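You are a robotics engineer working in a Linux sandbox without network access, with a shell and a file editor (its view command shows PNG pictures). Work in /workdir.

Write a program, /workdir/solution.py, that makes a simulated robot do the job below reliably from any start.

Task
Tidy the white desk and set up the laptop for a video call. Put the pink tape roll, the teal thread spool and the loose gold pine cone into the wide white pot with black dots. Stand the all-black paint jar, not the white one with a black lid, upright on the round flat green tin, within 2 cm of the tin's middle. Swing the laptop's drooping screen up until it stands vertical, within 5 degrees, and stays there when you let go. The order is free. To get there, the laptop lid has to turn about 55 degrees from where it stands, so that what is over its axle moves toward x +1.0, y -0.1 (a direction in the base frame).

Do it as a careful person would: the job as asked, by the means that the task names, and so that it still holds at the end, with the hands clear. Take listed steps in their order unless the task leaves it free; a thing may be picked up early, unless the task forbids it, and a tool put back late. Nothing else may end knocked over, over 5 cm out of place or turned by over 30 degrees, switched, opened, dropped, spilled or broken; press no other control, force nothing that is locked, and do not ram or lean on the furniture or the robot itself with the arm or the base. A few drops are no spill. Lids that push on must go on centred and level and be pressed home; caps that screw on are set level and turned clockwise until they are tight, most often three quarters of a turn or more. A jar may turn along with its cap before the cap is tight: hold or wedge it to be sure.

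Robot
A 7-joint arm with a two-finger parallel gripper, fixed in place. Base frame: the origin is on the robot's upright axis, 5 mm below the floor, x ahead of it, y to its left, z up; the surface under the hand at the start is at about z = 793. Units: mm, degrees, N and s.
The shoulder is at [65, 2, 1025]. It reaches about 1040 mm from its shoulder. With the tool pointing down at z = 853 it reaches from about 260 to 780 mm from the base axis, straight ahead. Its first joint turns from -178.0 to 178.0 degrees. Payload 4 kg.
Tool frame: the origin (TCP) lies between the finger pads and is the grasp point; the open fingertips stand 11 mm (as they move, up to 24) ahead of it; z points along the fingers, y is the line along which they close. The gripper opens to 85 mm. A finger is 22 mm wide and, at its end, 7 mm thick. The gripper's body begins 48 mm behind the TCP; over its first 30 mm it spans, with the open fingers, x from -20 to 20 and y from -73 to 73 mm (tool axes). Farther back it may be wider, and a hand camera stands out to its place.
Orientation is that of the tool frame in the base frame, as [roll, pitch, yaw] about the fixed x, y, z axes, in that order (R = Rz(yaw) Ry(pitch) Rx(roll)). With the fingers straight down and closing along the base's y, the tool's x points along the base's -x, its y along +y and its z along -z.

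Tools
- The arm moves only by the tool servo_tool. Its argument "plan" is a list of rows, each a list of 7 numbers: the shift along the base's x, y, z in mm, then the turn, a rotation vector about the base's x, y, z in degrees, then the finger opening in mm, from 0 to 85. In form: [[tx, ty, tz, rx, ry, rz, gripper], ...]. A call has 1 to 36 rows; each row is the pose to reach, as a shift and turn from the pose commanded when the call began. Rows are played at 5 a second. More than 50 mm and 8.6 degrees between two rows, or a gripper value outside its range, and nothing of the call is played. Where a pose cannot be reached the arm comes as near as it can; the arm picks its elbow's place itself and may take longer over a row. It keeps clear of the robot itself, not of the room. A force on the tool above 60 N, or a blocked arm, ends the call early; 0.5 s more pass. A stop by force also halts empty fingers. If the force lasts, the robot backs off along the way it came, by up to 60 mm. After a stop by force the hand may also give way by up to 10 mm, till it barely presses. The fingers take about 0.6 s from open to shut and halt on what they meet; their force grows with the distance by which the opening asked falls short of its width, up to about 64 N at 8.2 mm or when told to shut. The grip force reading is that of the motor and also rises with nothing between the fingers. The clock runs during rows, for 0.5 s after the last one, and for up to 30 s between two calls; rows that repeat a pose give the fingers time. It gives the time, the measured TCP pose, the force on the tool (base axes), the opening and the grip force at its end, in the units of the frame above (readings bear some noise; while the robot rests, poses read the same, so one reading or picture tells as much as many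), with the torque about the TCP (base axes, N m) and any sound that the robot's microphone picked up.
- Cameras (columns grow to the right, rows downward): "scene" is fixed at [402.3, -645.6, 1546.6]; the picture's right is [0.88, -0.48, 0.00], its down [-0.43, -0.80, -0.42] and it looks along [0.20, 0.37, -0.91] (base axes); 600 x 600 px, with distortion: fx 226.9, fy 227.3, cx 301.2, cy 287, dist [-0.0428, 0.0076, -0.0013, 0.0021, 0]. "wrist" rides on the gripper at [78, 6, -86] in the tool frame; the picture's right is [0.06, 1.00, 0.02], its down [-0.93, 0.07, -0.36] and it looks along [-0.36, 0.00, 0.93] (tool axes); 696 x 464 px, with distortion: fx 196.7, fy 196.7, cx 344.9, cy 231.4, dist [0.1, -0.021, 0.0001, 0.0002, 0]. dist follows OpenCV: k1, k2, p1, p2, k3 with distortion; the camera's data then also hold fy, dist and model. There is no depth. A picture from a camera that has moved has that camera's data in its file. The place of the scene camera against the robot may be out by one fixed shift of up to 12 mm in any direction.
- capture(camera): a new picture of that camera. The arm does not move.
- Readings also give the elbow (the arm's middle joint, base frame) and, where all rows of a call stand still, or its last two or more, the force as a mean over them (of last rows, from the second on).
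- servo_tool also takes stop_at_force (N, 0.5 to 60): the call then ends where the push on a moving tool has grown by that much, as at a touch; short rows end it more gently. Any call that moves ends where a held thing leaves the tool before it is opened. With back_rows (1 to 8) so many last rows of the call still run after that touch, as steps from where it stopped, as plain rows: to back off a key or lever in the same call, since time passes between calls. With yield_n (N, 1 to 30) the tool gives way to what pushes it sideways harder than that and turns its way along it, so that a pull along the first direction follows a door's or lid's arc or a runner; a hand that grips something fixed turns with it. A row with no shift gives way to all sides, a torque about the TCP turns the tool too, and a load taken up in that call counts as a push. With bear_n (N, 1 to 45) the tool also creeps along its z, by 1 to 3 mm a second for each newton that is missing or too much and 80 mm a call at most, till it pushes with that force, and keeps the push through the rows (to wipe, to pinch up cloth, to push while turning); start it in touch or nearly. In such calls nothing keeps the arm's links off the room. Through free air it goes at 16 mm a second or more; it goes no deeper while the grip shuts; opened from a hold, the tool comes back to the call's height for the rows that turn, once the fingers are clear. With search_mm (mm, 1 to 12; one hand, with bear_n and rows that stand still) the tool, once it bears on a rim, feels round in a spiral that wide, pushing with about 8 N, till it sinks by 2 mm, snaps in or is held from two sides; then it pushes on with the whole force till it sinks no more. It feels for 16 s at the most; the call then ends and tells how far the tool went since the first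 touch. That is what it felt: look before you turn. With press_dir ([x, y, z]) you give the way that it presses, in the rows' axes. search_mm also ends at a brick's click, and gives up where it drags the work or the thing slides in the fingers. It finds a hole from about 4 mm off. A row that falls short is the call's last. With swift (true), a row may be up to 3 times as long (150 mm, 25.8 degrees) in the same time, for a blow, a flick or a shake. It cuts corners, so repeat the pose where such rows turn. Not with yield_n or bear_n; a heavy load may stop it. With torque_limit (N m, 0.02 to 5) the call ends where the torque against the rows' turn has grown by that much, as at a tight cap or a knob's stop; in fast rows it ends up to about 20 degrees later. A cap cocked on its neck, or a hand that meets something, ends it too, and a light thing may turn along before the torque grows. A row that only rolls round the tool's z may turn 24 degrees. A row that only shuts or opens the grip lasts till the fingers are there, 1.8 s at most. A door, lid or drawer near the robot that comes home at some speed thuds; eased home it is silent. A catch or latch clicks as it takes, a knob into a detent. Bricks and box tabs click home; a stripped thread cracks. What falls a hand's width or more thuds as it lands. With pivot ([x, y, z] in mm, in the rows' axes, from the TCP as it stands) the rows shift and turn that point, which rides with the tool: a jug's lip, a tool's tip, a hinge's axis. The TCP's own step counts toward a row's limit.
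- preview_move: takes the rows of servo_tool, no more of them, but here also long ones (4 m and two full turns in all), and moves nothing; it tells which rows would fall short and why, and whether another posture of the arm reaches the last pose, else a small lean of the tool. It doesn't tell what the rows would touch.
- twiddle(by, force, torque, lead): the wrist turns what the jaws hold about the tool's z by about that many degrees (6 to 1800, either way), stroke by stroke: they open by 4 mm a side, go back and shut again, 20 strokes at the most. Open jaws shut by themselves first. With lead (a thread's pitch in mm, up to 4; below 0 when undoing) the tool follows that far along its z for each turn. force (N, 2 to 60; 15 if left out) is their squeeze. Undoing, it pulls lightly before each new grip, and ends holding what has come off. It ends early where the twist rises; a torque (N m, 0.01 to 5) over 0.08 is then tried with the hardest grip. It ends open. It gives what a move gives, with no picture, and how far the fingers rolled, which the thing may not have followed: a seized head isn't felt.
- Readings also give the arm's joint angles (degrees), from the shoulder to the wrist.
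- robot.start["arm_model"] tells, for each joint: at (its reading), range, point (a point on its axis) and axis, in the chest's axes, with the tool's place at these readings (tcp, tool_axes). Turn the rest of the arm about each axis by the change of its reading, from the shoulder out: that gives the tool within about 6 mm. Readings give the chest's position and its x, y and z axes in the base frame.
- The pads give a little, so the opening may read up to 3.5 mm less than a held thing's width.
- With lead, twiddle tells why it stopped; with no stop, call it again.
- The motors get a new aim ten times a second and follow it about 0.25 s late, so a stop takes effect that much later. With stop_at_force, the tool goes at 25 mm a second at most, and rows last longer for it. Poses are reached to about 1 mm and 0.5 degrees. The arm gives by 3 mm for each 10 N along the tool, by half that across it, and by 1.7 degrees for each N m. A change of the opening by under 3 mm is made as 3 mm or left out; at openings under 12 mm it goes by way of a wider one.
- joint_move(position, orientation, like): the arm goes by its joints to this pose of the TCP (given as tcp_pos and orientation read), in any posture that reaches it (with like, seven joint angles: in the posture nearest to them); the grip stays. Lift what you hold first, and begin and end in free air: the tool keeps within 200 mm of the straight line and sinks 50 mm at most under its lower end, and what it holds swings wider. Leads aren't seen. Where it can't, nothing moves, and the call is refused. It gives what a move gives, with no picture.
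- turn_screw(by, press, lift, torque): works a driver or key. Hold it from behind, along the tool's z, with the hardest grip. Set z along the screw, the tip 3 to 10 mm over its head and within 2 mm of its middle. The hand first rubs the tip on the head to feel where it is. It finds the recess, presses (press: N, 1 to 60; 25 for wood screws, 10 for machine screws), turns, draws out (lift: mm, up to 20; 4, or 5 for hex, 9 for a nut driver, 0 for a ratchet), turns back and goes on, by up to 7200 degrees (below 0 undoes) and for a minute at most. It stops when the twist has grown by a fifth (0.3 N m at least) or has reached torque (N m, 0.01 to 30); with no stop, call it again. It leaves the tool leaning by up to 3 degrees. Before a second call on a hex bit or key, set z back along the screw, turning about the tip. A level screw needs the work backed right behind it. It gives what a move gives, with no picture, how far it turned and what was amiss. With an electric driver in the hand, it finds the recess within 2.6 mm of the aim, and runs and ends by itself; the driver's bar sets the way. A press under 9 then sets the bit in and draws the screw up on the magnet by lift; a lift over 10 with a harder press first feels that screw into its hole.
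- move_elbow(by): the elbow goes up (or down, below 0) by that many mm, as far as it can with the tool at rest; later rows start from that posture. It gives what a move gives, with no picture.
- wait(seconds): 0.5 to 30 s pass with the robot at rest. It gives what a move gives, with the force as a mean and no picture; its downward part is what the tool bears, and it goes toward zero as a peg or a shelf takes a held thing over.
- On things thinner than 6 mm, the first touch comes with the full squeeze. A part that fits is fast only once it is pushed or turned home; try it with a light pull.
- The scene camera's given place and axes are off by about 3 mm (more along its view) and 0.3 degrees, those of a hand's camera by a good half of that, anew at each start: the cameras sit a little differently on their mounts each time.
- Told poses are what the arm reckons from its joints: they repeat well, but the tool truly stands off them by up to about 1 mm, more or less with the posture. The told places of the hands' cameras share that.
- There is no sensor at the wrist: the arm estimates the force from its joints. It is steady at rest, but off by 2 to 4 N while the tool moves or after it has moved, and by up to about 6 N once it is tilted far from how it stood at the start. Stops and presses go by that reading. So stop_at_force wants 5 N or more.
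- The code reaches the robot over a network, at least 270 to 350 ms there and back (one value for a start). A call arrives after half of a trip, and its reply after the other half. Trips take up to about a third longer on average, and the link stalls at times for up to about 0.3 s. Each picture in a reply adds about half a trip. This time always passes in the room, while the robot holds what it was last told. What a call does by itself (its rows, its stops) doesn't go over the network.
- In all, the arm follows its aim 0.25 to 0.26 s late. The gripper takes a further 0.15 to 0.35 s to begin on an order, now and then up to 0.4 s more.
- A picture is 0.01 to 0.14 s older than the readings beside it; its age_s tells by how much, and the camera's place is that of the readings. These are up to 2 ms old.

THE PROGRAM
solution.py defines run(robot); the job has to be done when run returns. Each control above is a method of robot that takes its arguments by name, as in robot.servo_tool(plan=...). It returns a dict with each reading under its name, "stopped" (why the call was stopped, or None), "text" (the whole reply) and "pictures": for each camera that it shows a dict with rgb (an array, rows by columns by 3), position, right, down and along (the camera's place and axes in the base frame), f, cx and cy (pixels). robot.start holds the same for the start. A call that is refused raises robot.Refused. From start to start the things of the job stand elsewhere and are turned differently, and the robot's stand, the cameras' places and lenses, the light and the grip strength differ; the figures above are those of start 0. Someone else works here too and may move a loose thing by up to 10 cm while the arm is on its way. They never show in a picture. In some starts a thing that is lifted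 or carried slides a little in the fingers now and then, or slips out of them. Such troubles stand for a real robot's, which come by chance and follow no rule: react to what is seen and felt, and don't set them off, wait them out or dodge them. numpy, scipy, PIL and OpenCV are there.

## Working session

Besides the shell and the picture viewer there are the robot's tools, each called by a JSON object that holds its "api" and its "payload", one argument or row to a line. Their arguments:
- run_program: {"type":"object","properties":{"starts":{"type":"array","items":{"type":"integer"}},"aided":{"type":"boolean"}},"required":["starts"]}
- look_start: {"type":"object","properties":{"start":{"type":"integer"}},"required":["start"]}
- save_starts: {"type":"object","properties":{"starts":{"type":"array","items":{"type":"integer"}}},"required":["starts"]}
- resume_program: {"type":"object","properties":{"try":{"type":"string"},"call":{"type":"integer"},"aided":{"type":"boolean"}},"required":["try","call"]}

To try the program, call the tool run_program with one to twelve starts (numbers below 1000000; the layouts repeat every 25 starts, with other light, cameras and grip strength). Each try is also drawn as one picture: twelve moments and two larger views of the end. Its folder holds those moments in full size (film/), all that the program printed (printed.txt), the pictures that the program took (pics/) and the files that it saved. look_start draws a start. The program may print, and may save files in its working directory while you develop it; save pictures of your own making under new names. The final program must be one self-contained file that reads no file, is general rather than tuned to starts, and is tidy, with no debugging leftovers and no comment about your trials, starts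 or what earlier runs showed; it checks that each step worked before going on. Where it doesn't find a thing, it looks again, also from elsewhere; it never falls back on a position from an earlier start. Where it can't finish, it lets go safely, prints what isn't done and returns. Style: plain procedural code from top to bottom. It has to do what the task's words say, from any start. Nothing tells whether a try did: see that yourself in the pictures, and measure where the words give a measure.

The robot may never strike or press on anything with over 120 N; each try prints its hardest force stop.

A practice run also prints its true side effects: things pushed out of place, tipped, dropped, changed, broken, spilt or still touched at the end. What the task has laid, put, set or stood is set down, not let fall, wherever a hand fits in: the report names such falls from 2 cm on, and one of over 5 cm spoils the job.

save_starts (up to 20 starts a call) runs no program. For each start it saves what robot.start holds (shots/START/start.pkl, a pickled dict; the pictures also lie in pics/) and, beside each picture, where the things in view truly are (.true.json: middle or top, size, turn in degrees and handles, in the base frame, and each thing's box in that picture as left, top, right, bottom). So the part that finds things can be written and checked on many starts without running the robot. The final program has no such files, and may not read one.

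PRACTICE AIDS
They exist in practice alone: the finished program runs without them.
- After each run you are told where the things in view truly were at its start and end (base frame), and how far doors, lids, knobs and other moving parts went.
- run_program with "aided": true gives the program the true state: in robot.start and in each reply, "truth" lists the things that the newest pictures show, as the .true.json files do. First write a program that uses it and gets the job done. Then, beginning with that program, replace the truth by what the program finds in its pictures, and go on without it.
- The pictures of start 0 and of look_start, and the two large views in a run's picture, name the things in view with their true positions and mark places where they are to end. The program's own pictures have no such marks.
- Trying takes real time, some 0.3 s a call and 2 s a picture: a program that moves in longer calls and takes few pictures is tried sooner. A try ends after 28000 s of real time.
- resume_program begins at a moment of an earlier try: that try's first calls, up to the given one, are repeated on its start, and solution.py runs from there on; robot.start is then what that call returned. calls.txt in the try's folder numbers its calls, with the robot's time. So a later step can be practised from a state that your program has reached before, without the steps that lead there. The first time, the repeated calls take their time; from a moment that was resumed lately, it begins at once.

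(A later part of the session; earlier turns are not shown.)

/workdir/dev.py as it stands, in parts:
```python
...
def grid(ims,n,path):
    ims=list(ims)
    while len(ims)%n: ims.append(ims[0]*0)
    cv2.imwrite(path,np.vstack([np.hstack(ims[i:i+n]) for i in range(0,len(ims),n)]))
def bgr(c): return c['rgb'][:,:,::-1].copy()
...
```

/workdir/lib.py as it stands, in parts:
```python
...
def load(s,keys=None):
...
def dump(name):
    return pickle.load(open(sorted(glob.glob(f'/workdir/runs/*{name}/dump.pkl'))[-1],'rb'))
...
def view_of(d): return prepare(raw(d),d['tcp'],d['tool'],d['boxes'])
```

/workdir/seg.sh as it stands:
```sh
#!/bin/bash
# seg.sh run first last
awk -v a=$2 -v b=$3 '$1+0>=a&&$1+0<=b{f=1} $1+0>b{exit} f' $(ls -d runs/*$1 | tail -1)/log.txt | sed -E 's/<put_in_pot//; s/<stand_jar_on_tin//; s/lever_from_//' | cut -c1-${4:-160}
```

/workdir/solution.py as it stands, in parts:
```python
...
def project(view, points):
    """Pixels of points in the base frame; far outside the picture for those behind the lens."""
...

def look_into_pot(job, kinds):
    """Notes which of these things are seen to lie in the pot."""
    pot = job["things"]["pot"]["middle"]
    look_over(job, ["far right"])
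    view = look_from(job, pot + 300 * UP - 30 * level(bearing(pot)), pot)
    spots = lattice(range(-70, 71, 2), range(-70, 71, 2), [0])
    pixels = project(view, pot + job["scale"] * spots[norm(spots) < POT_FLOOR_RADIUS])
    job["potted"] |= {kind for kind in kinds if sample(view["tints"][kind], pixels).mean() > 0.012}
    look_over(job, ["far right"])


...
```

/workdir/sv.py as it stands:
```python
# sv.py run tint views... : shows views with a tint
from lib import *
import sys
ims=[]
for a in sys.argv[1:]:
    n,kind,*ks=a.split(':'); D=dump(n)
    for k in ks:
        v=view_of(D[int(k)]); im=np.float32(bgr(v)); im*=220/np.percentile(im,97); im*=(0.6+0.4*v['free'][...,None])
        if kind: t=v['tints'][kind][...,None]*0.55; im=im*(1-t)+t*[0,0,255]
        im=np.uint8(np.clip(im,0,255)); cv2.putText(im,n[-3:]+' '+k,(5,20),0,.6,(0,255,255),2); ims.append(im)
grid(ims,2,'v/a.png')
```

{"api": "run_program", "payload": {
  "starts": [601,606,607,608,612,613,614,615,618,619,622,623]
}}

```text
start 601: the program ran to its end; ended at 679 s after 214 calls; force stops 0; side effects: none; picture: runs/071_start601/film.png
truly, at the start (base frame, mm): paper tape roll middle [437.0, 144.0, 731.0], turned 108.0 degrees; polka dot pot middle [413.0, -590.0, 783.0], turned -161.0 degrees; thread spool middle [384.0, 134.0, 750.0], turned 83.0 degrees; pine cone middle [495.0, 59.0, 754.0], turned -92.0 degrees; chalk paint pot middle [405.0, 250.0, 759.0], turned -93.0 degrees; wax tin middle [563.0, 240.0, 745.0], turned -91.0 degrees; laptop lid middle [615.0, -198.0, 887.0], turned to 35.0 degrees (shut 0.0, open 125.0); laptop middle [592.0, -194.0, 800.0], turned -98.0 degrees; acrylic paint bottle middle [794.0, -106.0, 1217.0], turned -126.0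 degrees; note slip middle [410.0, -56.0, 724.0], its own corners [[377.0, 6.0, 724.0], [368.0, -113.0, 724.0], [444.0, -118.0, 724.0], [453.0, 0.0, 724.0]], 100% lying open; acrylic paint bottle middle [800.0, -65.0, 1217.0], turned -126.0 degrees; acrylic paint bottle middle [795.0, -147.0, 1217.0], turned -87.0 degrees; acrylic paint bottle middle [788.0, -193.0, 1217.0], turned -111.0 degrees; chalk paint pot middle [814.0, 9.0, 1207.0], turned -134.0 degrees; note slip middle [400.0, -189.0, 724.0], its own corners [[362.0, -130.0, 724.0], [362.0, -249.0, 724.0], [438.0, -249.0, 724.0], [439.0, -130.0, 724.0]], 100% lying open; acrylic paint bottle middle [787.0, -232.0, 1217.0], turned -101.0 degrees
truly, at the end (base frame, mm): paper tape roll middle [418.0, -600.0, 736.0], turned 56.0 degrees; polka dot pot middle [413.0, -590.0, 783.0], turned -161.0 degrees; thread spool middle [439.0, -561.0, 762.0], turned 78.0 degrees; pine cone middle [403.0, -632.0, 771.0], turned -174.0 degrees; chalk paint pot middle [563.0, 237.0, 803.0], turned 47.0 degrees; wax tin middle [563.0, 240.0, 745.0], turned -91.0 degrees; laptop lid middle [710.0, -208.0, 942.0], turned to 88.2 degrees (shut 0.0, open 125.0); note slip middle [410.0, -56.0, 724.0], its own corners [[377.0, 6.0, 724.0], [368.0, -113.0, 724.0], [444.0, -118.0, 724.0], [453.0, 0.0, 724.0]], 100% lying open; note slip middle [400.0, -189.0, 724.0], its own corners [[362.0, -130.0, 724.0], [362.0, -249.0, 724.0], [438.0, -249.0, 724.0], [439.0, -130.0, 724.0]], 100% lying open; laptop middle [585.0, -196.0, 800.0], turned -96.0 degrees; chalk paint pot middle [652.0, 136.0, 759.0], turned -94.0 degrees
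truly, parts that move: laptop lid turns from 0 (shut) to 125 (open) degrees: 35 at the start, 35 to 88.2 on the way, 88.2 at the end; laptop power key slides from 0 (shut) to 3 (open) mm: -0 at the start, -0 to -0 on the way, -0 at the end; arm lamp switch turns from -9 (shut) to 9 (open) degrees: -9 at the start, -9 to -9 on the way, -9 at the end
All done.
p 42.9 [1,0];p 50.3 [3,-1];p 57.6 [5,-1];F 65.6 [-1,0];S 88.4 [-7,-3] ['screen', 'tape', 'spool', 'cone', 'jar']

start 606: the program ran to its end; ended at 689 s after 224 calls; force stops 0; side effects: none; picture: runs/071_start606/film.png
truly, at the start (base frame, mm): paper tape roll middle [400.0, 7.0, 789.0], turned -127.0 degrees; polka dot pot middle [403.0, -703.0, 847.0], turned -171.0 degrees; thread spool middle [550.0, 107.0, 810.0], turned 3.0 degrees; pine cone middle [475.0, 50.0, 815.0], turned -154.0 degrees; chalk paint pot middle [407.0, 192.0, 820.0], turned 67.0 degrees; wax tin middle [552.0, 198.0, 805.0], turned -5.0 degrees; laptop lid middle [631.0, -256.0, 963.0], turned to 35.0 degrees (shut 0.0, open 125.0); note slip middle [413.0, -92.0, 782.0], its own corners [[379.0, -22.0, 781.0], [364.0, -152.0, 781.0], [447.0, -162.0, 782.0], [462.0, -32.0, 781.0]], 100% lying open; laptop middle [606.0, -251.0, 868.0], turned -101.0 degrees
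truly, at the end (base frame, mm): paper tape roll middle [421.0, -727.0, 795.0], turned 161.0 degrees; polka dot pot middle [403.0, -703.0, 847.0], turned -171.0 degrees; pine cone middle [422.0, -734.0, 837.0], turned 145.0 degrees; chalk paint pot middle [553.0, 197.0, 868.0], turned -163.0 degrees; wax tin middle [552.0, 198.0, 805.0], turned -5.0 degrees; laptop lid middle [747.0, -278.0, 1023.0], turned to 90.1 degrees (shut 0.0, open 125.0); note slip middle [413.0, -92.0, 782.0], its own corners [[379.0, -22.0, 781.0], [364.0, -152.0, 781.0], [447.0, -161.0, 782.0], [462.0, -32.0, 781.0]], 100% lying open; note slip middle [396.0, -237.0, 782.0], its own corners [[357.0, -170.0, 781.0], [351.0, -300.0, 781.0], [435.0, -304.0, 782.0], [441.0, -174.0, 782.0]], 100% lying open; laptop middle [607.0, -252.0, 868.0], turned -101.0 degrees; laptop riser middle [602.0, -251.0, 820.0], turned -101.0 degrees; chalk paint pot middle [686.0, 107.0, 820.0], turned -97.0 degrees
truly, parts that move: laptop lid turns from 0 (shut) to 125 (open) degrees: 35 at the start, 34.9 to 90.1 on the way, 90.1 at the end; laptop power key slides from 0 (shut) to 3 (open) mm: -0 at the start, -0 to -0 on the way, -0 at the end; arm lamp switch turns from -9 (shut) to 9 (open) degrees: -9 at the start, -9 to -9 on the way, -9 at the end
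All done.
p 35.0 [2,-1];F 44.7 [3,-2];F 64.6 [2,-2];S 86.4 [4,0];S 89.8 [2,-1] ['screen', 'tape', 'spool', 'cone', 'jar']

start 607: the program ran to its end; ended at 704 s after 221 calls; force stops 0; side effects: none; picture: runs/071_start607/film.png
truly, at the start (base frame, mm): paper tape roll middle [574.0, 71.0, 774.0], turned -3.0 degrees; polka dot pot middle [397.0, -652.0, 830.0], turned -18.0 degrees; thread spool middle [394.0, 132.0, 795.0], turned 151.0 degrees; pine cone middle [453.0, 103.0, 799.0], turned -159.0 degrees; chalk paint pot middle [412.0, 245.0, 804.0], turned 35.0 degrees; wax tin middle [574.0, 241.0, 789.0], turned -107.0 degrees; laptop lid middle [639.0, -207.0, 945.0], turned to 35.0 degrees (shut 0.0, open 125.0); laptop power key middle [485.0, -369.0, 862.0], slid to -0.0 (shut 0.0, open 3.0); laptop middle [614.0, -204.0, 851.0], turned -97.0 degrees; note slip middle [407.0, -202.0, 766.0], its own corners [[365.0, -138.0, 766.0], [366.0, -267.0, 766.0], [449.0, -266.0, 766.0], [447.0, -137.0, 766.0]], 100% lying open; laptop riser middle [610.0, -203.0, 804.0], turned -97.0 degrees; note slip middle [398.0, -346.0, 766.0], its own corners [[352.0, -285.0, 766.0], [363.0, -413.0, 766.0], [445.0, -406.0, 766.0], [434.0, -278.0, 766.0]], 100% lying open; note slip middle [415.0, -58.0, 766.0], its own corners [[378.0, 8.0, 766.0], [370.0, -120.0, 766.0], [452.0, -125.0, 766.0], [460.0, 3.0, 766.0]], 100% lying open; bead jar middle [510.0, -492.0, 815.0], turned -146.0 degrees; paper tape roll middle [205.0, -458.0, 825.0], turned -93.0 degrees; computer mouse middle [396.0, -489.0, 784.0], turned -60.0 degrees
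truly, at the end (base frame, mm): polka dot pot middle [402.0, -652.0, 830.0], turned -17.0 degrees; chalk paint pot middle [575.0, 240.0, 852.0], turned 155.0 degrees; wax tin middle [574.0, 241.0, 789.0], turned -107.0 degrees; laptop lid middle [753.0, -222.0, 1004.0], turned to 90.0 degrees (shut 0.0, open 125.0); note slip middle [415.0, -58.0, 766.0], its own corners [[378.0, 8.0, 766.0], [370.0, -120.0, 766.0], [452.0, -125.0, 766.0], [460.0, 3.0, 766.0]], 100% lying open; note slip middle [407.0, -202.0, 766.0], its own corners [[365.0, -138.0, 766.0], [366.0, -267.0, 766.0], [449.0, -266.0, 766.0], [447.0, -137.0, 766.0]], 100% lying open; laptop middle [614.0, -204.0, 851.0], turned -97.0 degrees; laptop riser middle [610.0, -203.0, 804.0], turned -97.0 degrees; chalk paint pot middle [672.0, 153.0, 804.0], turned -93.0 degrees
truly, parts that move: laptop lid turns from 0 (shut) to 125 (open) degrees: 35 at the start, 35 to 90 on the way, 90 at the end; laptop power key slides from 0 (shut) to 3 (open) mm: -0 at the start, -0 to -0 on the way, -0 at the end; arm lamp switch turns from -9 (shut) to 9 (open) degrees: -9 at the start, -9 to -9 on the way, -9 at the end
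All done.
p 42.4 [0,0];p 49.8 [1,0];p 57.8 [0,0];p 65.8 [-1,0];p 73.4 [0,0];p 81.2 [0,0];p 89.1 [0,0] ['screen', 'tape', 'spool', 'cone', 'jar']

start 608: the program ran to its end; ended at 606 s after 218 calls; force stops 0; side effects: none; picture: runs/071_start608/film.png
truly, at the start (base frame, mm): paper tape roll middle [497.0, 123.0, 795.0], turned 0.0 degrees; polka dot pot middle [583.0, -581.0, 854.0], turned -76.0 degrees; thread spool middle [431.0, 213.0, 817.0], turned 113.0 degrees; pine cone middle [570.0, 209.0, 821.0], turned 75.0 degrees; chalk paint pot middle [440.0, 368.0, 827.0], turned -116.0 degrees; wax tin middle [593.0, 353.0, 812.0], turned -85.0 degrees; laptop lid middle [717.0, -111.0, 968.0], turned to 35.0 degrees (shut 0.0, open 125.0); laptop power key middle [579.0, -295.0, 883.0], slid to -0.0 (shut 0.0, open 3.0); note slip middle [479.0, -134.0, 788.0], its own corners [[429.0, -74.0, 788.0], [446.0, -205.0, 788.0], [529.0, -194.0, 788.0], [512.0, -63.0, 788.0]], 100% lying open; note slip middle [488.0, -281.0, 788.0], its own corners [[433.0, -225.0, 788.0], [459.0, -354.0, 788.0], [542.0, -338.0, 788.0], [516.0, -208.0, 788.0]], 100% lying open; paper tape roll middle [303.0, -419.0, 848.0], turned -87.0 degrees; laptop middle [691.0, -111.0, 872.0], turned -91.0 degrees; laptop riser middle [687.0, -111.0, 825.0], turned -91.0 degrees; computer mouse middle [494.0, -429.0, 805.0], turned -67.0 degrees; bead jar middle [614.0, -424.0, 840.0], turned -106.0 degrees; note slip middle [470.0, 14.0, 788.0], its own corners [[424.0, 77.0, 788.0], [432.0, -54.0, 788.0], [516.0, -49.0, 788.0], [509.0, 82.0, 788.0]], 100% lying open
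truly, at the end (base frame, mm): polka dot pot middle [584.0, -583.0, 854.0], turned -76.0 degrees; chalk paint pot middle [595.0, 353.0, 876.0], turned 4.0 degrees; wax tin middle [593.0, 353.0, 812.0], turned -85.0 degrees; laptop lid middle [801.0, -111.0, 1029.0], turned to 87.4 degrees (shut 0.0, open 125.0); note slip middle [470.0, 14.0, 788.0], its own corners [[424.0, 77.0, 788.0], [432.0, -54.0, 788.0], [516.0, -49.0, 788.0], [509.0, 82.0, 788.0]], 100% lying open; note slip middle [479.0, -134.0, 788.0], its own corners [[429.0, -74.0, 788.0], [446.0, -205.0, 788.0], [529.0, -194.0, 788.0], [512.0, -63.0, 788.0]], 100% lying open; laptop middle [664.0, -110.0, 872.0], turned -90.0 degrees; laptop riser middle [687.0, -111.0, 825.0], turned -91.0 degrees; chalk paint pot middle [708.0, 261.0, 827.0], turned -87.0 degrees
truly, parts that move: laptop lid turns from 0 (shut) to 125 (open) degrees: 35 at the start, 35 to 87.4 on the way, 87.4 at the end; laptop power key slides from 0 (shut) to 3 (open) mm: -0 at the start, -0 to -0 on the way, -0 at the end; arm lamp switch turns from -9 (shut) to 9 (open) degrees: -9 at the start, -9 to -9 on the way, -9 at the end
STOP 47 lever<lever_from_front stopped in row 30: the arm was blocked; the commanded pose is now the 
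All done.
p 35.3 [1,1];F 43.6 [1,1];F 63.6 [0,0];D 63.4 [-29,1];S 87.4 [-28,1] ['screen', 'tape', 'spool', 'cone', 'jar']

start 612: the program ran to its end; ended at 623 s after 217 calls; force stops 0; side effects: none; picture: runs/071_start612/film.png
truly, at the start (base frame, mm): paper tape roll middle [514.0, 231.0, 787.0], turned 133.0 degrees; polka dot pot middle [545.0, -563.0, 845.0], turned -89.0 degrees; thread spool middle [337.0, 244.0, 809.0], turned -118.0 degrees; pine cone middle [431.0, 240.0, 813.0], turned -161.0 degrees; chalk paint pot middle [383.0, 344.0, 818.0], turned 119.0 degrees; wax tin middle [509.0, 338.0, 803.0], turned -88.0 degrees; laptop lid middle [645.0, -112.0, 960.0], turned to 35.0 degrees (shut 0.0, open 125.0); chalk paint pot middle [630.0, 254.0, 818.0], turned -86.0 degrees; pine cone topiary middle [662.0, 387.0, 914.0], turned -86.0 degrees; note slip middle [401.0, 7.0, 780.0], its own corners [[354.0, 69.0, 780.0], [364.0, -61.0, 780.0], [448.0, -55.0, 780.0], [438.0, 75.0, 780.0]], 100% lying open
truly, at the end (base frame, mm): paper tape roll middle [563.0, -596.0, 793.0], turned -54.0 degrees; polka dot pot middle [545.0, -563.0, 845.0], turned -89.0 degrees; thread spool middle [579.0, -599.0, 830.0], turned 164.0 degrees; pine cone middle [534.0, -550.0, 826.0], turned 87.0 degrees; chalk paint pot middle [513.0, 336.0, 866.0], turned -131.0 degrees; wax tin middle [510.0, 338.0, 803.0], turned -88.0 degrees; laptop lid middle [754.0, -111.0, 1020.0], turned to 87.7 degrees (shut 0.0, open 125.0); note slip middle [401.0, 7.0, 780.0], its own corners [[354.0, 69.0, 780.0], [364.0, -61.0, 780.0], [448.0, -55.0, 780.0], [438.0, 75.0, 780.0]], 100% lying open; note slip middle [412.0, -138.0, 780.0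], its own corners [[362.0, -80.0, 780.0], [380.0, -209.0, 780.0], [463.0, -196.0, 780.0], [444.0, -68.0, 780.0]], 100% lying open; laptop middle [618.0, -113.0, 865.0], turned -89.0 degrees
truly, parts that move: laptop lid turns from 0 (shut) to 125 (open) degrees: 35 at the start, 35 to 87.7 on the way, 87.7 at the end; laptop power key slides from 0 (shut) to 3 (open) mm: -0 at the start, -0 to -0 on the way, -0 at the end; arm lamp switch turns from -9 (shut) to 9 (open) degrees: -9 at the start, -9 to -9 on the way, -9 at the end
All done.
p 35.2 [1,1];F 45.0 [2,1];F 62.8 [1,1];S 86.9 [0,0] ['screen', 'tape', 'spool', 'cone', 'jar']

start 613: the program ran to its end; ended at 826 s after 259 calls; force stops 0; side effects: none; picture: runs/071_start613/film.png
truly, at the start (base frame, mm): paper tape roll middle [465.0, 64.0, 811.0], turned -13.0 degrees; polka dot pot middle [458.0, -694.0, 869.0], turned -93.0 degrees; thread spool middle [346.0, 162.0, 832.0], turned 106.0 degrees; pine cone middle [362.0, 78.0, 837.0], turned -118.0 degrees; chalk paint pot middle [391.0, 257.0, 843.0], turned -14.0 degrees; wax tin middle [530.0, 240.0, 827.0], turned -104.0 degrees; laptop lid middle [629.0, -231.0, 983.0], turned to 35.0 degrees (shut 0.0, open 125.0); note slip middle [389.0, -90.0, 803.0], its own corners [[347.0, -24.0, 803.0], [347.0, -157.0, 803.0], [432.0, -157.0, 803.0], [432.0, -24.0, 803.0]], 100% lying open; laptop middle [602.0, -229.0, 887.0], turned -94.0 degrees; note slip middle [389.0, -239.0, 803.0], its own corners [[342.0, -176.0, 803.0], [351.0, -309.0, 803.0], [436.0, -303.0, 803.0], [427.0, -170.0, 803.0]], 100% lying open; laptop riser middle [600.0, -229.0, 840.0], turned -94.0 degrees
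truly, at the end (base frame, mm): paper tape roll middle [469.0, -719.0, 817.0], turned 171.0 degrees; polka dot pot middle [456.0, -691.0, 869.0], turned -93.0 degrees; thread spool middle [420.0, -698.0, 824.0], turned 166.0 degrees; pine cone middle [468.0, -716.0, 865.0], turned 159.0 degrees; chalk paint pot middle [530.0, 238.0, 892.0], turned 26.0 degrees; wax tin middle [530.0, 240.0, 827.0], turned -104.0 degrees; laptop lid middle [743.0, -239.0, 1045.0], turned to 88.4 degrees (shut 0.0, open 125.0); note slip middle [389.0, -90.0, 803.0], its own corners [[347.0, -24.0, 803.0], [347.0, -157.0, 803.0], [432.0, -157.0, 803.0], [432.0, -24.0, 803.0]], 100% lying open; note slip middle [389.0, -239.0, 803.0], its own corners [[342.0, -176.0, 803.0], [351.0, -309.0, 803.0], [436.0, -303.0, 803.0], [427.0, -170.0, 803.0]], 100% lying open; laptop middle [603.0, -229.0, 887.0], turned -94.0 degrees; chalk paint pot middle [643.0, 144.0, 843.0], turned -90.0 degrees
truly, parts that move: laptop lid turns from 0 (shut) to 125 (open) degrees: 35 at the start, 35 to 88.4 on the way, 88.4 at the end; laptop power key slides from 0 (shut) to 3 (open) mm: -0 at the start, -0 to -0 on the way, -0 at the end; arm lamp switch turns from -9 (shut) to 9 (open) degrees: -9 at the start, -9 to -9 on the way, -9 at the end
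STOP 188 move<pick_up<stand_jar_on_tin stopped in row 2: the held thing left the tool; the commanded pose is 
Trouble with the jar: a move ended early (stopped in row 2: the held thing left the tool; the commanded pose is now the measured one)
Trouble with the jar: it isn't in the fingers
All done.
p 42.5 [0,1];p 42.9 [0,1];F 64.9 [-2,1];S 88.3 [-1,1] ['screen', 'tape', 'spool', 'cone', 'jar', 'jar', 'jar']

start 614: the program ran to its end; ended at 548 s after 205 calls; force stops 0; side effects: none; picture: runs/071_start614/film.png
truly, at the start (base frame, mm): paper tape roll middle [376.0, 159.0, 805.0], turned -156.0 degrees; polka dot pot middle [605.0, -583.0, 864.0], turned -100.0 degrees; thread spool middle [496.0, 166.0, 827.0], turned 123.0 degrees; pine cone middle [425.0, 215.0, 831.0], turned -98.0 degrees; chalk paint pot middle [371.0, 360.0, 837.0], turned 54.0 degrees; wax tin middle [524.0, 295.0, 821.0], turned -89.0 degrees; laptop lid middle [690.0, -108.0, 980.0], turned to 35.0 degrees (shut 0.0, open 125.0); note slip middle [434.0, 5.0, 797.0], its own corners [[383.0, 67.0, 797.0], [399.0, -66.0, 797.0], [484.0, -57.0, 797.0], [469.0, 77.0, 797.0]], 100% lying open; chalk paint pot middle [661.0, 269.0, 837.0], turned -83.0 degrees
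truly, at the end (base frame, mm): paper tape roll middle [624.0, -599.0, 811.0], turned 146.0 degrees; polka dot pot middle [605.0, -583.0, 864.0], turned -100.0 degrees; thread spool middle [563.0, -571.0, 818.0], turned -16.0 degrees; pine cone middle [635.0, -607.0, 854.0], turned -168.0 degrees; chalk paint pot middle [528.0, 296.0, 886.0], turned 174.0 degrees; wax tin middle [524.0, 295.0, 821.0], turned -89.0 degrees; laptop lid middle [775.0, -101.0, 1042.0], turned to 90.6 degrees (shut 0.0, open 125.0); note slip middle [434.0, 5.0, 797.0], its own corners [[383.0, 67.0, 797.0], [399.0, -66.0, 797.0], [484.0, -57.0, 797.0], [469.0, 77.0, 797.0]], 100% lying open; note slip middle [451.0, -144.0, 797.0], its own corners [[396.0, -86.0, 797.0], [421.0, -218.0, 797.0], [505.0, -202.0, 797.0], [481.0, -70.0, 797.0]], 100% lying open; laptop middle [628.0, -113.0, 882.0], turned -85.0 degrees
truly, parts that move: laptop lid turns from 0 (shut) to 125 (open) degrees: 35 at the start, 35 to 90.6 on the way, 90.6 at the end; laptop power key slides from 0 (shut) to 3 (open) mm: -0 at the start, -0 to -0 on the way, -0 at the end; arm lamp switch turns from -9 (shut) to 9 (open) degrees: -9 at the start, -9 to -9 on the way, -9 at the end
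All done.
p 42.9 [2,-1];F 65.5 [-2,0];D 65.6 [-28,0];S 90.7 [-36,-2] ['screen', 'tape', 'spool', 'cone', 'jar']

start 615: the program ran to its end; ended at 676 s after 240 calls; force stops 0; side effects: none; picture: runs/071_start615/film.png
truly, at the start (base frame, mm): paper tape roll middle [476.0, 294.0, 741.0], turned 9.0 degrees; polka dot pot middle [651.0, -481.0, 794.0], turned -96.0 degrees; thread spool middle [431.0, 199.0, 761.0], turned 59.0 degrees; pine cone middle [515.0, 204.0, 765.0], turned -28.0 degrees; chalk paint pot middle [459.0, 368.0, 770.0], turned -89.0 degrees; wax tin middle [582.0, 355.0, 756.0], turned -86.0 degrees; laptop lid middle [713.0, -50.0, 902.0], turned to 35.0 degrees (shut 0.0, open 125.0); laptop power key middle [594.0, -225.0, 824.0], slid to -0.0 (shut 0.0, open 3.0); paper tape roll middle [348.0, -352.0, 789.0], turned -84.0 degrees
truly, at the end (base frame, mm): polka dot pot middle [653.0, -482.0, 794.0], turned -95.0 degrees; chalk paint pot middle [584.0, 355.0, 815.0], turned -49.0 degrees; wax tin middle [582.0, 355.0, 756.0], turned -86.0 degrees; laptop lid middle [784.0, -45.0, 958.0], turned to 88.5 degrees (shut 0.0, open 125.0); note slip middle [482.0, 54.0, 734.0], its own corners [[437.0, 110.0, 734.0], [450.0, -11.0, 734.0], [527.0, -3.0, 734.0], [514.0, 118.0, 734.0]], 100% lying open; laptop middle [655.0, -52.0, 814.0], turned -87.0 degrees; note slip middle [497.0, -82.0, 734.0], its own corners [[448.0, -29.0, 734.0], [469.0, -148.0, 734.0], [546.0, -135.0, 734.0], [524.0, -15.0, 734.0]], 100% lying open; laptop riser middle [654.0, -52.0, 769.0], turned -87.0 degrees; chalk paint pot middle [689.0, 291.0, 770.0], turned -84.0 degrees; laptop power key middle [563.0, -227.0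, 824.0], slid to -0.0 (shut 0.0, open 3.0)
truly, parts that move: laptop lid turns from 0 (shut) to 125 (open) degrees: 35 at the start, 35 to 88.5 on the way, 88.5 at the end; laptop power key slides from 0 (shut) to 3 (open) mm: -0 at the start, -0 to -0 on the way, -0 at the end; arm lamp switch turns from -9 (shut) to 9 (open) degrees: -9 at the start, -9 to -9 on the way, -9 at the end
STOP 48 lever<lever_from_front stopped in row 30: the arm was blocked; the commanded pose is now the 
STOP 197 move<pick_up<stand_jar_on_tin stopped in row 2: the held thing left the tool; the commanded pose is 
Trouble with the jar: a move ended early (stopped in row 2: the held thing left the tool; the commanded pose is now the measured one)
All done.
p 41.5 [6,0];F 50.7 [8,1];F 64.4 [6,1];D 63.7 [-29,1];S 88.7 [-34,1] ['screen', 'tape', 'spool', 'cone', 'jar', 'jar']

start 618: the program ran to its end; ended at 643 s after 239 calls; force stops 0; side effects: none; picture: runs/071_start618/film.png
truly, at the start (base frame, mm): paper tape roll middle [440.0, 42.0, 800.0], turned -119.0 degrees; polka dot pot middle [477.0, -682.0, 858.0], turned -94.0 degrees; thread spool middle [531.0, 62.0, 822.0], turned -97.0 degrees; pine cone middle [392.0, 112.0, 826.0], turned -34.0 degrees; chalk paint pot middle [405.0, 228.0, 832.0], turned 76.0 degrees; wax tin middle [554.0, 198.0, 816.0], turned -90.0 degrees; laptop lid middle [637.0, -227.0, 975.0], turned to 35.0 degrees (shut 0.0, open 125.0); laptop power key middle [477.0, -392.0, 889.0], slid to -0.0 (shut 0.0, open 3.0); note slip middle [399.0, -220.0, 792.0], its own corners [[357.0, -155.0, 792.0], [357.0, -287.0, 792.0], [442.0, -286.0, 792.0], [441.0, -154.0, 793.0]], 100% lying open; paper tape roll middle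 [189.0, -482.0, 853.0], turned -94.0 degrees; note slip middle [390.0, -368.0, 792.0], its own corners [[342.0, -305.0, 792.0], [352.0, -437.0, 793.0], [437.0, -431.0, 792.0], [427.0, -299.0, 792.0]], 100% lying open; clear tub middle [67.0, -470.0, 875.0], turned -107.0 degrees; note slip middle [409.0, -73.0, 792.0], its own corners [[371.0, -4.0, 792.0], [362.0, -136.0, 792.0], [447.0, -141.0, 792.0], [455.0, -9.0, 792.0]], 100% lying open; laptop middle [611.0, -224.0, 878.0], turned -98.0 degrees; laptop riser middle [609.0, -223.0, 830.0], turned -98.0 degrees
truly, at the end (base frame, mm): polka dot pot middle [477.0, -681.0, 858.0], turned -94.0 degrees; chalk paint pot middle [556.0, 197.0, 880.0], turned -154.0 degrees; wax tin middle [554.0, 198.0, 816.0], turned -90.0 degrees; laptop lid middle [737.0, -230.0, 1036.0], turned to 89.7 degrees (shut 0.0, open 125.0); note slip middle [409.0, -73.0, 792.0], its own corners [[371.0, -4.0, 792.0], [362.0, -136.0, 792.0], [447.0, -141.0, 792.0], [455.0, -9.0, 792.0]], 100% lying open; note slip middle [399.0, -220.0, 792.0], its own corners [[357.0, -155.0, 792.0], [357.0, -287.0, 792.0], [442.0, -286.0, 792.0], [441.0, -154.0, 793.0]], 100% lying open; laptop middle [594.0, -224.0, 878.0], turned -93.0 degrees; laptop riser middle [609.0, -224.0, 830.0], turned -98.0 degrees
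truly, parts that move: laptop lid turns from 0 (shut) to 125 (open) degrees: 35 at the start, 34.9 to 89.7 on the way, 89.7 at the end; laptop power key slides from 0 (shut) to 3 (open) mm: -0 at the start, -0 to -0 on the way, -0 at the end; arm lamp switch turns from -9 (shut) to 9 (open) degrees: -9 at the start, -9 to -9 on the way, -9 at the end
All done.
p 35.1 [5,0];F 41.7 [3,1];F 53.7 [2,2];F 63.8 [-5,2];S 83.1 [-7,1];S 89.2 [-17,-2] ['screen', 'tape', 'spool', 'cone', 'jar']

start 619: the program ran to its end; ended at 681 s after 244 calls; force stops 0; side effects: none; picture: runs/071_start619/film.png
truly, at the start (base frame, mm): paper tape roll middle [447.0, 88.0, 776.0], turned -29.0 degrees; polka dot pot middle [466.0, -642.0, 833.0], turned -161.0 degrees; thread spool middle [456.0, 150.0, 797.0], turned 24.0 degrees; pine cone middle [536.0, 139.0, 801.0], turned -126.0 degrees; chalk paint pot middle [409.0, 272.0, 807.0], turned -88.0 degrees; wax tin middle [529.0, 296.0, 792.0], turned -73.0 degrees; laptop lid middle [664.0, -172.0, 947.0], turned to 35.0 degrees (shut 0.0, open 125.0); note slip middle [429.0, -39.0, 769.0], its own corners [[386.0, 25.0, 768.0], [389.0, -105.0, 768.0], [472.0, -103.0, 769.0], [469.0, 26.0, 768.0]], 100% lying open; laptop middle [638.0, -170.0, 853.0], turned -93.0 degrees; note slip middle [432.0, -184.0, 769.0], its own corners [[385.0, -123.0, 768.0], [396.0, -252.0, 768.0], [479.0, -245.0, 769.0], [467.0, -116.0, 769.0]], 100% lying open
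truly, at the end (base frame, mm): paper tape roll middle [477.0, -677.0, 782.0], turned 180.0 degrees; polka dot pot middle [466.0, -642.0, 833.0], turned -161.0 degrees; thread spool middle [507.0, -672.0, 818.0], turned -33.0 degrees; pine cone middle [465.0, -615.0, 793.0], turned 11.0 degrees; chalk paint pot middle [531.0, 295.0, 855.0], turned 23.0 degrees; wax tin middle [529.0, 296.0, 792.0], turned -73.0 degrees; laptop lid middle [764.0, -168.0, 1007.0], turned to 90.7 degrees (shut 0.0, open 125.0); note slip middle [429.0, -39.0, 769.0], its own corners [[386.0, 25.0, 768.0], [389.0, -105.0, 768.0], [472.0, -103.0, 769.0], [469.0, 26.0, 768.0]], 100% lying open; note slip middle [432.0, -184.0, 769.0], its own corners [[385.0, -123.0, 768.0], [396.0, -252.0, 768.0], [479.0, -245.0, 769.0], [467.0, -116.0, 769.0]], 100% lying open; laptop middle [622.0, -172.0, 853.0], turned -88.0 degrees
truly, parts that move: laptop lid turns from 0 (shut) to 125 (open) degrees: 35 at the start, 34.9 to 90.7 on the way, 90.7 at the end; laptop power key slides from 0 (shut) to 3 (open) mm: -0 at the start, -0 to -0 on the way, -0 at the end; arm lamp switch turns from -9 (shut) to 9 (open) degrees: -9 at the start, -9 to -9 on the way, -9 at the end
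All done.
p 35.2 [2,1];F 42.5 [1,2];F 53.3 [-1,2];F 63.2 [-4,3];S 84.0 [-7,0];S 90.9 [-18,-2] ['screen', 'tape', 'spool', 'cone', 'jar']

start 622: the program ran to its end; ended at 654 s after 231 calls; force stops 2, the hardest at 62 N; side effects: none; picture: runs/071_start622/film.png
truly, at the start (base frame, mm): paper tape roll middle [427.0, 68.0, 776.0], turned 148.0 degrees; polka dot pot middle [544.0, -635.0, 833.0], turned -73.0 degrees; thread spool middle [397.0, 161.0, 797.0], turned -136.0 degrees; pine cone middle [524.0, 113.0, 802.0], turned 175.0 degrees; chalk paint pot middle [394.0, 271.0, 807.0], turned -61.0 degrees; wax tin middle [523.0, 296.0, 792.0], turned -3.0 degrees; laptop lid middle [670.0, -171.0, 949.0], turned to 35.0 degrees (shut 0.0, open 125.0); laptop power key middle [536.0, -351.0, 865.0], slid to -0.0 (shut 0.0, open 3.0); note slip middle [440.0, -194.0, 769.0], its own corners [[390.0, -136.0, 769.0], [407.0, -264.0, 769.0], [489.0, -253.0, 769.0], [472.0, -125.0, 769.0]], 100% lying open; note slip middle [430.0, -50.0, 769.0], its own corners [[385.0, 12.0, 769.0], [393.0, -117.0, 769.0], [476.0, -112.0, 769.0], [467.0, 17.0, 769.0]], 100% lying open; laptop middle [644.0, -171.0, 855.0], turned -90.0 degrees
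truly, at the end (base frame, mm): paper tape roll middle [570.0, -663.0, 783.0], turned -97.0 degrees; polka dot pot middle [544.0, -634.0, 833.0], turned -74.0 degrees; thread spool middle [523.0, -611.0, 789.0], turned 38.0 degrees; pine cone middle [574.0, -624.0, 803.0], turned 5.0 degrees; chalk paint pot middle [522.0, 296.0, 855.0], turned 69.0 degrees; wax tin middle [523.0, 296.0, 792.0], turned -3.0 degrees; laptop lid middle [774.0, -169.0, 1009.0], turned to 89.1 degrees (shut 0.0, open 125.0); note slip middle [430.0, -50.0, 769.0], its own corners [[385.0, 12.0, 769.0], [393.0, -117.0, 769.0], [476.0, -112.0, 769.0], [467.0, 17.0, 769.0]], 100% lying open; note slip middle [440.0, -194.0, 769.0], its own corners [[390.0, -136.0, 769.0], [407.0, -264.0, 769.0], [489.0, -253.0, 769.0], [472.0, -125.0, 769.0]], 100% lying open; laptop middle [636.0, -175.0, 855.0], turned -88.0 degrees
truly, parts that move: laptop lid turns from 0 (shut) to 125 (open) degrees: 35 at the start, 34.9 to 89.1 on the way, 89.1 at the end; laptop power key slides from 0 (shut) to 3 (open) mm: -0 at the start, -0 to -0 on the way, -0 at the end; arm lamp switch turns from -9 (shut) to 9 (open) degrees: -9 at the start, -9 to -9 on the way, -9 at the end
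STOP 79 lever<lever_from_side stopped in row 29: the force on the tool passed its limit at 61 N (the
STOP 93 lever<lever_from_side stopped in row 30: the force on the tool passed its limit at 62 N (the
All done.
p 35.3 [1,1];F 44.1 [1,0];F 63.7 [-1,1];S 84.6 [-1,1];S 86.4 [-5,-1];S 89.0 [-11,-3] ['screen', 'tape', 'spool', 'cone', 'jar']

start 623: the program ran to its end; ended at 681 s after 213 calls; force stops 0; side effects: none; picture: runs/071_start623/film.png
truly, at the start (base frame, mm): paper tape roll middle [404.0, 104.0, 727.0], turned 140.0 degrees; polka dot pot middle [498.0, -612.0, 780.0], turned -108.0 degrees; thread spool middle [447.0, 156.0, 747.0], turned 109.0 degrees; pine cone middle [515.0, 119.0, 751.0], turned -5.0 degrees; chalk paint pot middle [403.0, 258.0, 756.0], turned -170.0 degrees; wax tin middle [560.0, 244.0, 742.0], turned -83.0 degrees; laptop lid middle [646.0, -184.0, 884.0], turned to 35.0 degrees (shut 0.0, open 125.0); laptop power key middle [510.0, -339.0, 807.0], slid to -0.0 (shut 0.0, open 3.0); paint brush middle [602.0, -522.0, 859.0], turned -112.0 degrees; paint brush middle [617.0, -512.0, 855.0], turned -133.0 degrees; paint brush middle [626.0, -528.0, 865.0], turned -139.0 degrees; bead jar middle [539.0, -454.0, 767.0], turned -58.0 degrees; paint brush middle [632.0, -503.0, 840.0], turned -130.0 degrees; paper tape roll middle [255.0, -432.0, 775.0], turned -91.0 degrees; note slip middle [429.0, -321.0, 721.0], its own corners [[384.0, -267.0, 720.0], [399.0, -385.0, 721.0], [474.0, -375.0, 720.0], [459.0, -258.0, 721.0]], 100% lying open; paint brush middle [611.0, -536.0, 838.0], turned -77.0 degrees
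truly, at the end (base frame, mm): polka dot pot middle [499.0, -614.0, 780.0], turned -108.0 degrees; chalk paint pot middle [564.0, 243.0, 799.0], turned -21.0 degrees; wax tin middle [560.0, 244.0, 742.0], turned -83.0 degrees; laptop lid middle [752.0, -193.0, 939.0], turned to 90.2 degrees (shut 0.0, open 125.0); note slip middle [433.0, -56.0, 721.0], its own corners [[396.0, 4.0, 720.0], [394.0, -115.0, 720.0], [470.0, -116.0, 721.0], [472.0, 3.0, 720.0]], 100% lying open; note slip middle [431.0, -189.0, 721.0], its own corners [[390.0, -132.0, 720.0], [397.0, -250.0, 720.0], [472.0, -246.0, 721.0], [466.0, -127.0, 721.0]], 100% lying open; laptop middle [623.0, -182.0, 798.0], turned -95.0 degrees; laptop riser middle [619.0, -182.0, 755.0], turned -95.0 degrees; chalk paint pot middle [661.0, 149.0, 756.0], turned -91.0 degrees
truly, parts that move: laptop lid turns from 0 (shut) to 125 (open) degrees: 35 at the start, 35 to 90.2 on the way, 90.2 at the end; laptop power key slides from 0 (shut) to 3 (open) mm: -0 at the start, -0 to -0 on the way, -0 at the end; left under-shelf basket slides from 0 (shut) to 152 (open) mm: 0 at the start, 0 to 0 on the way, 0 at the end; arm lamp switch turns from -9 (shut) to 9 (open) degrees: -9 at the start, -9 to -9 on the way, -9 at the end
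All done.
p 35.3 [1,-1];F 53.1 [1,0];F 65.1 [0,0];S 89.6 [1,-1] ['screen', 'tape', 'spool', 'cone', 'jar']
```

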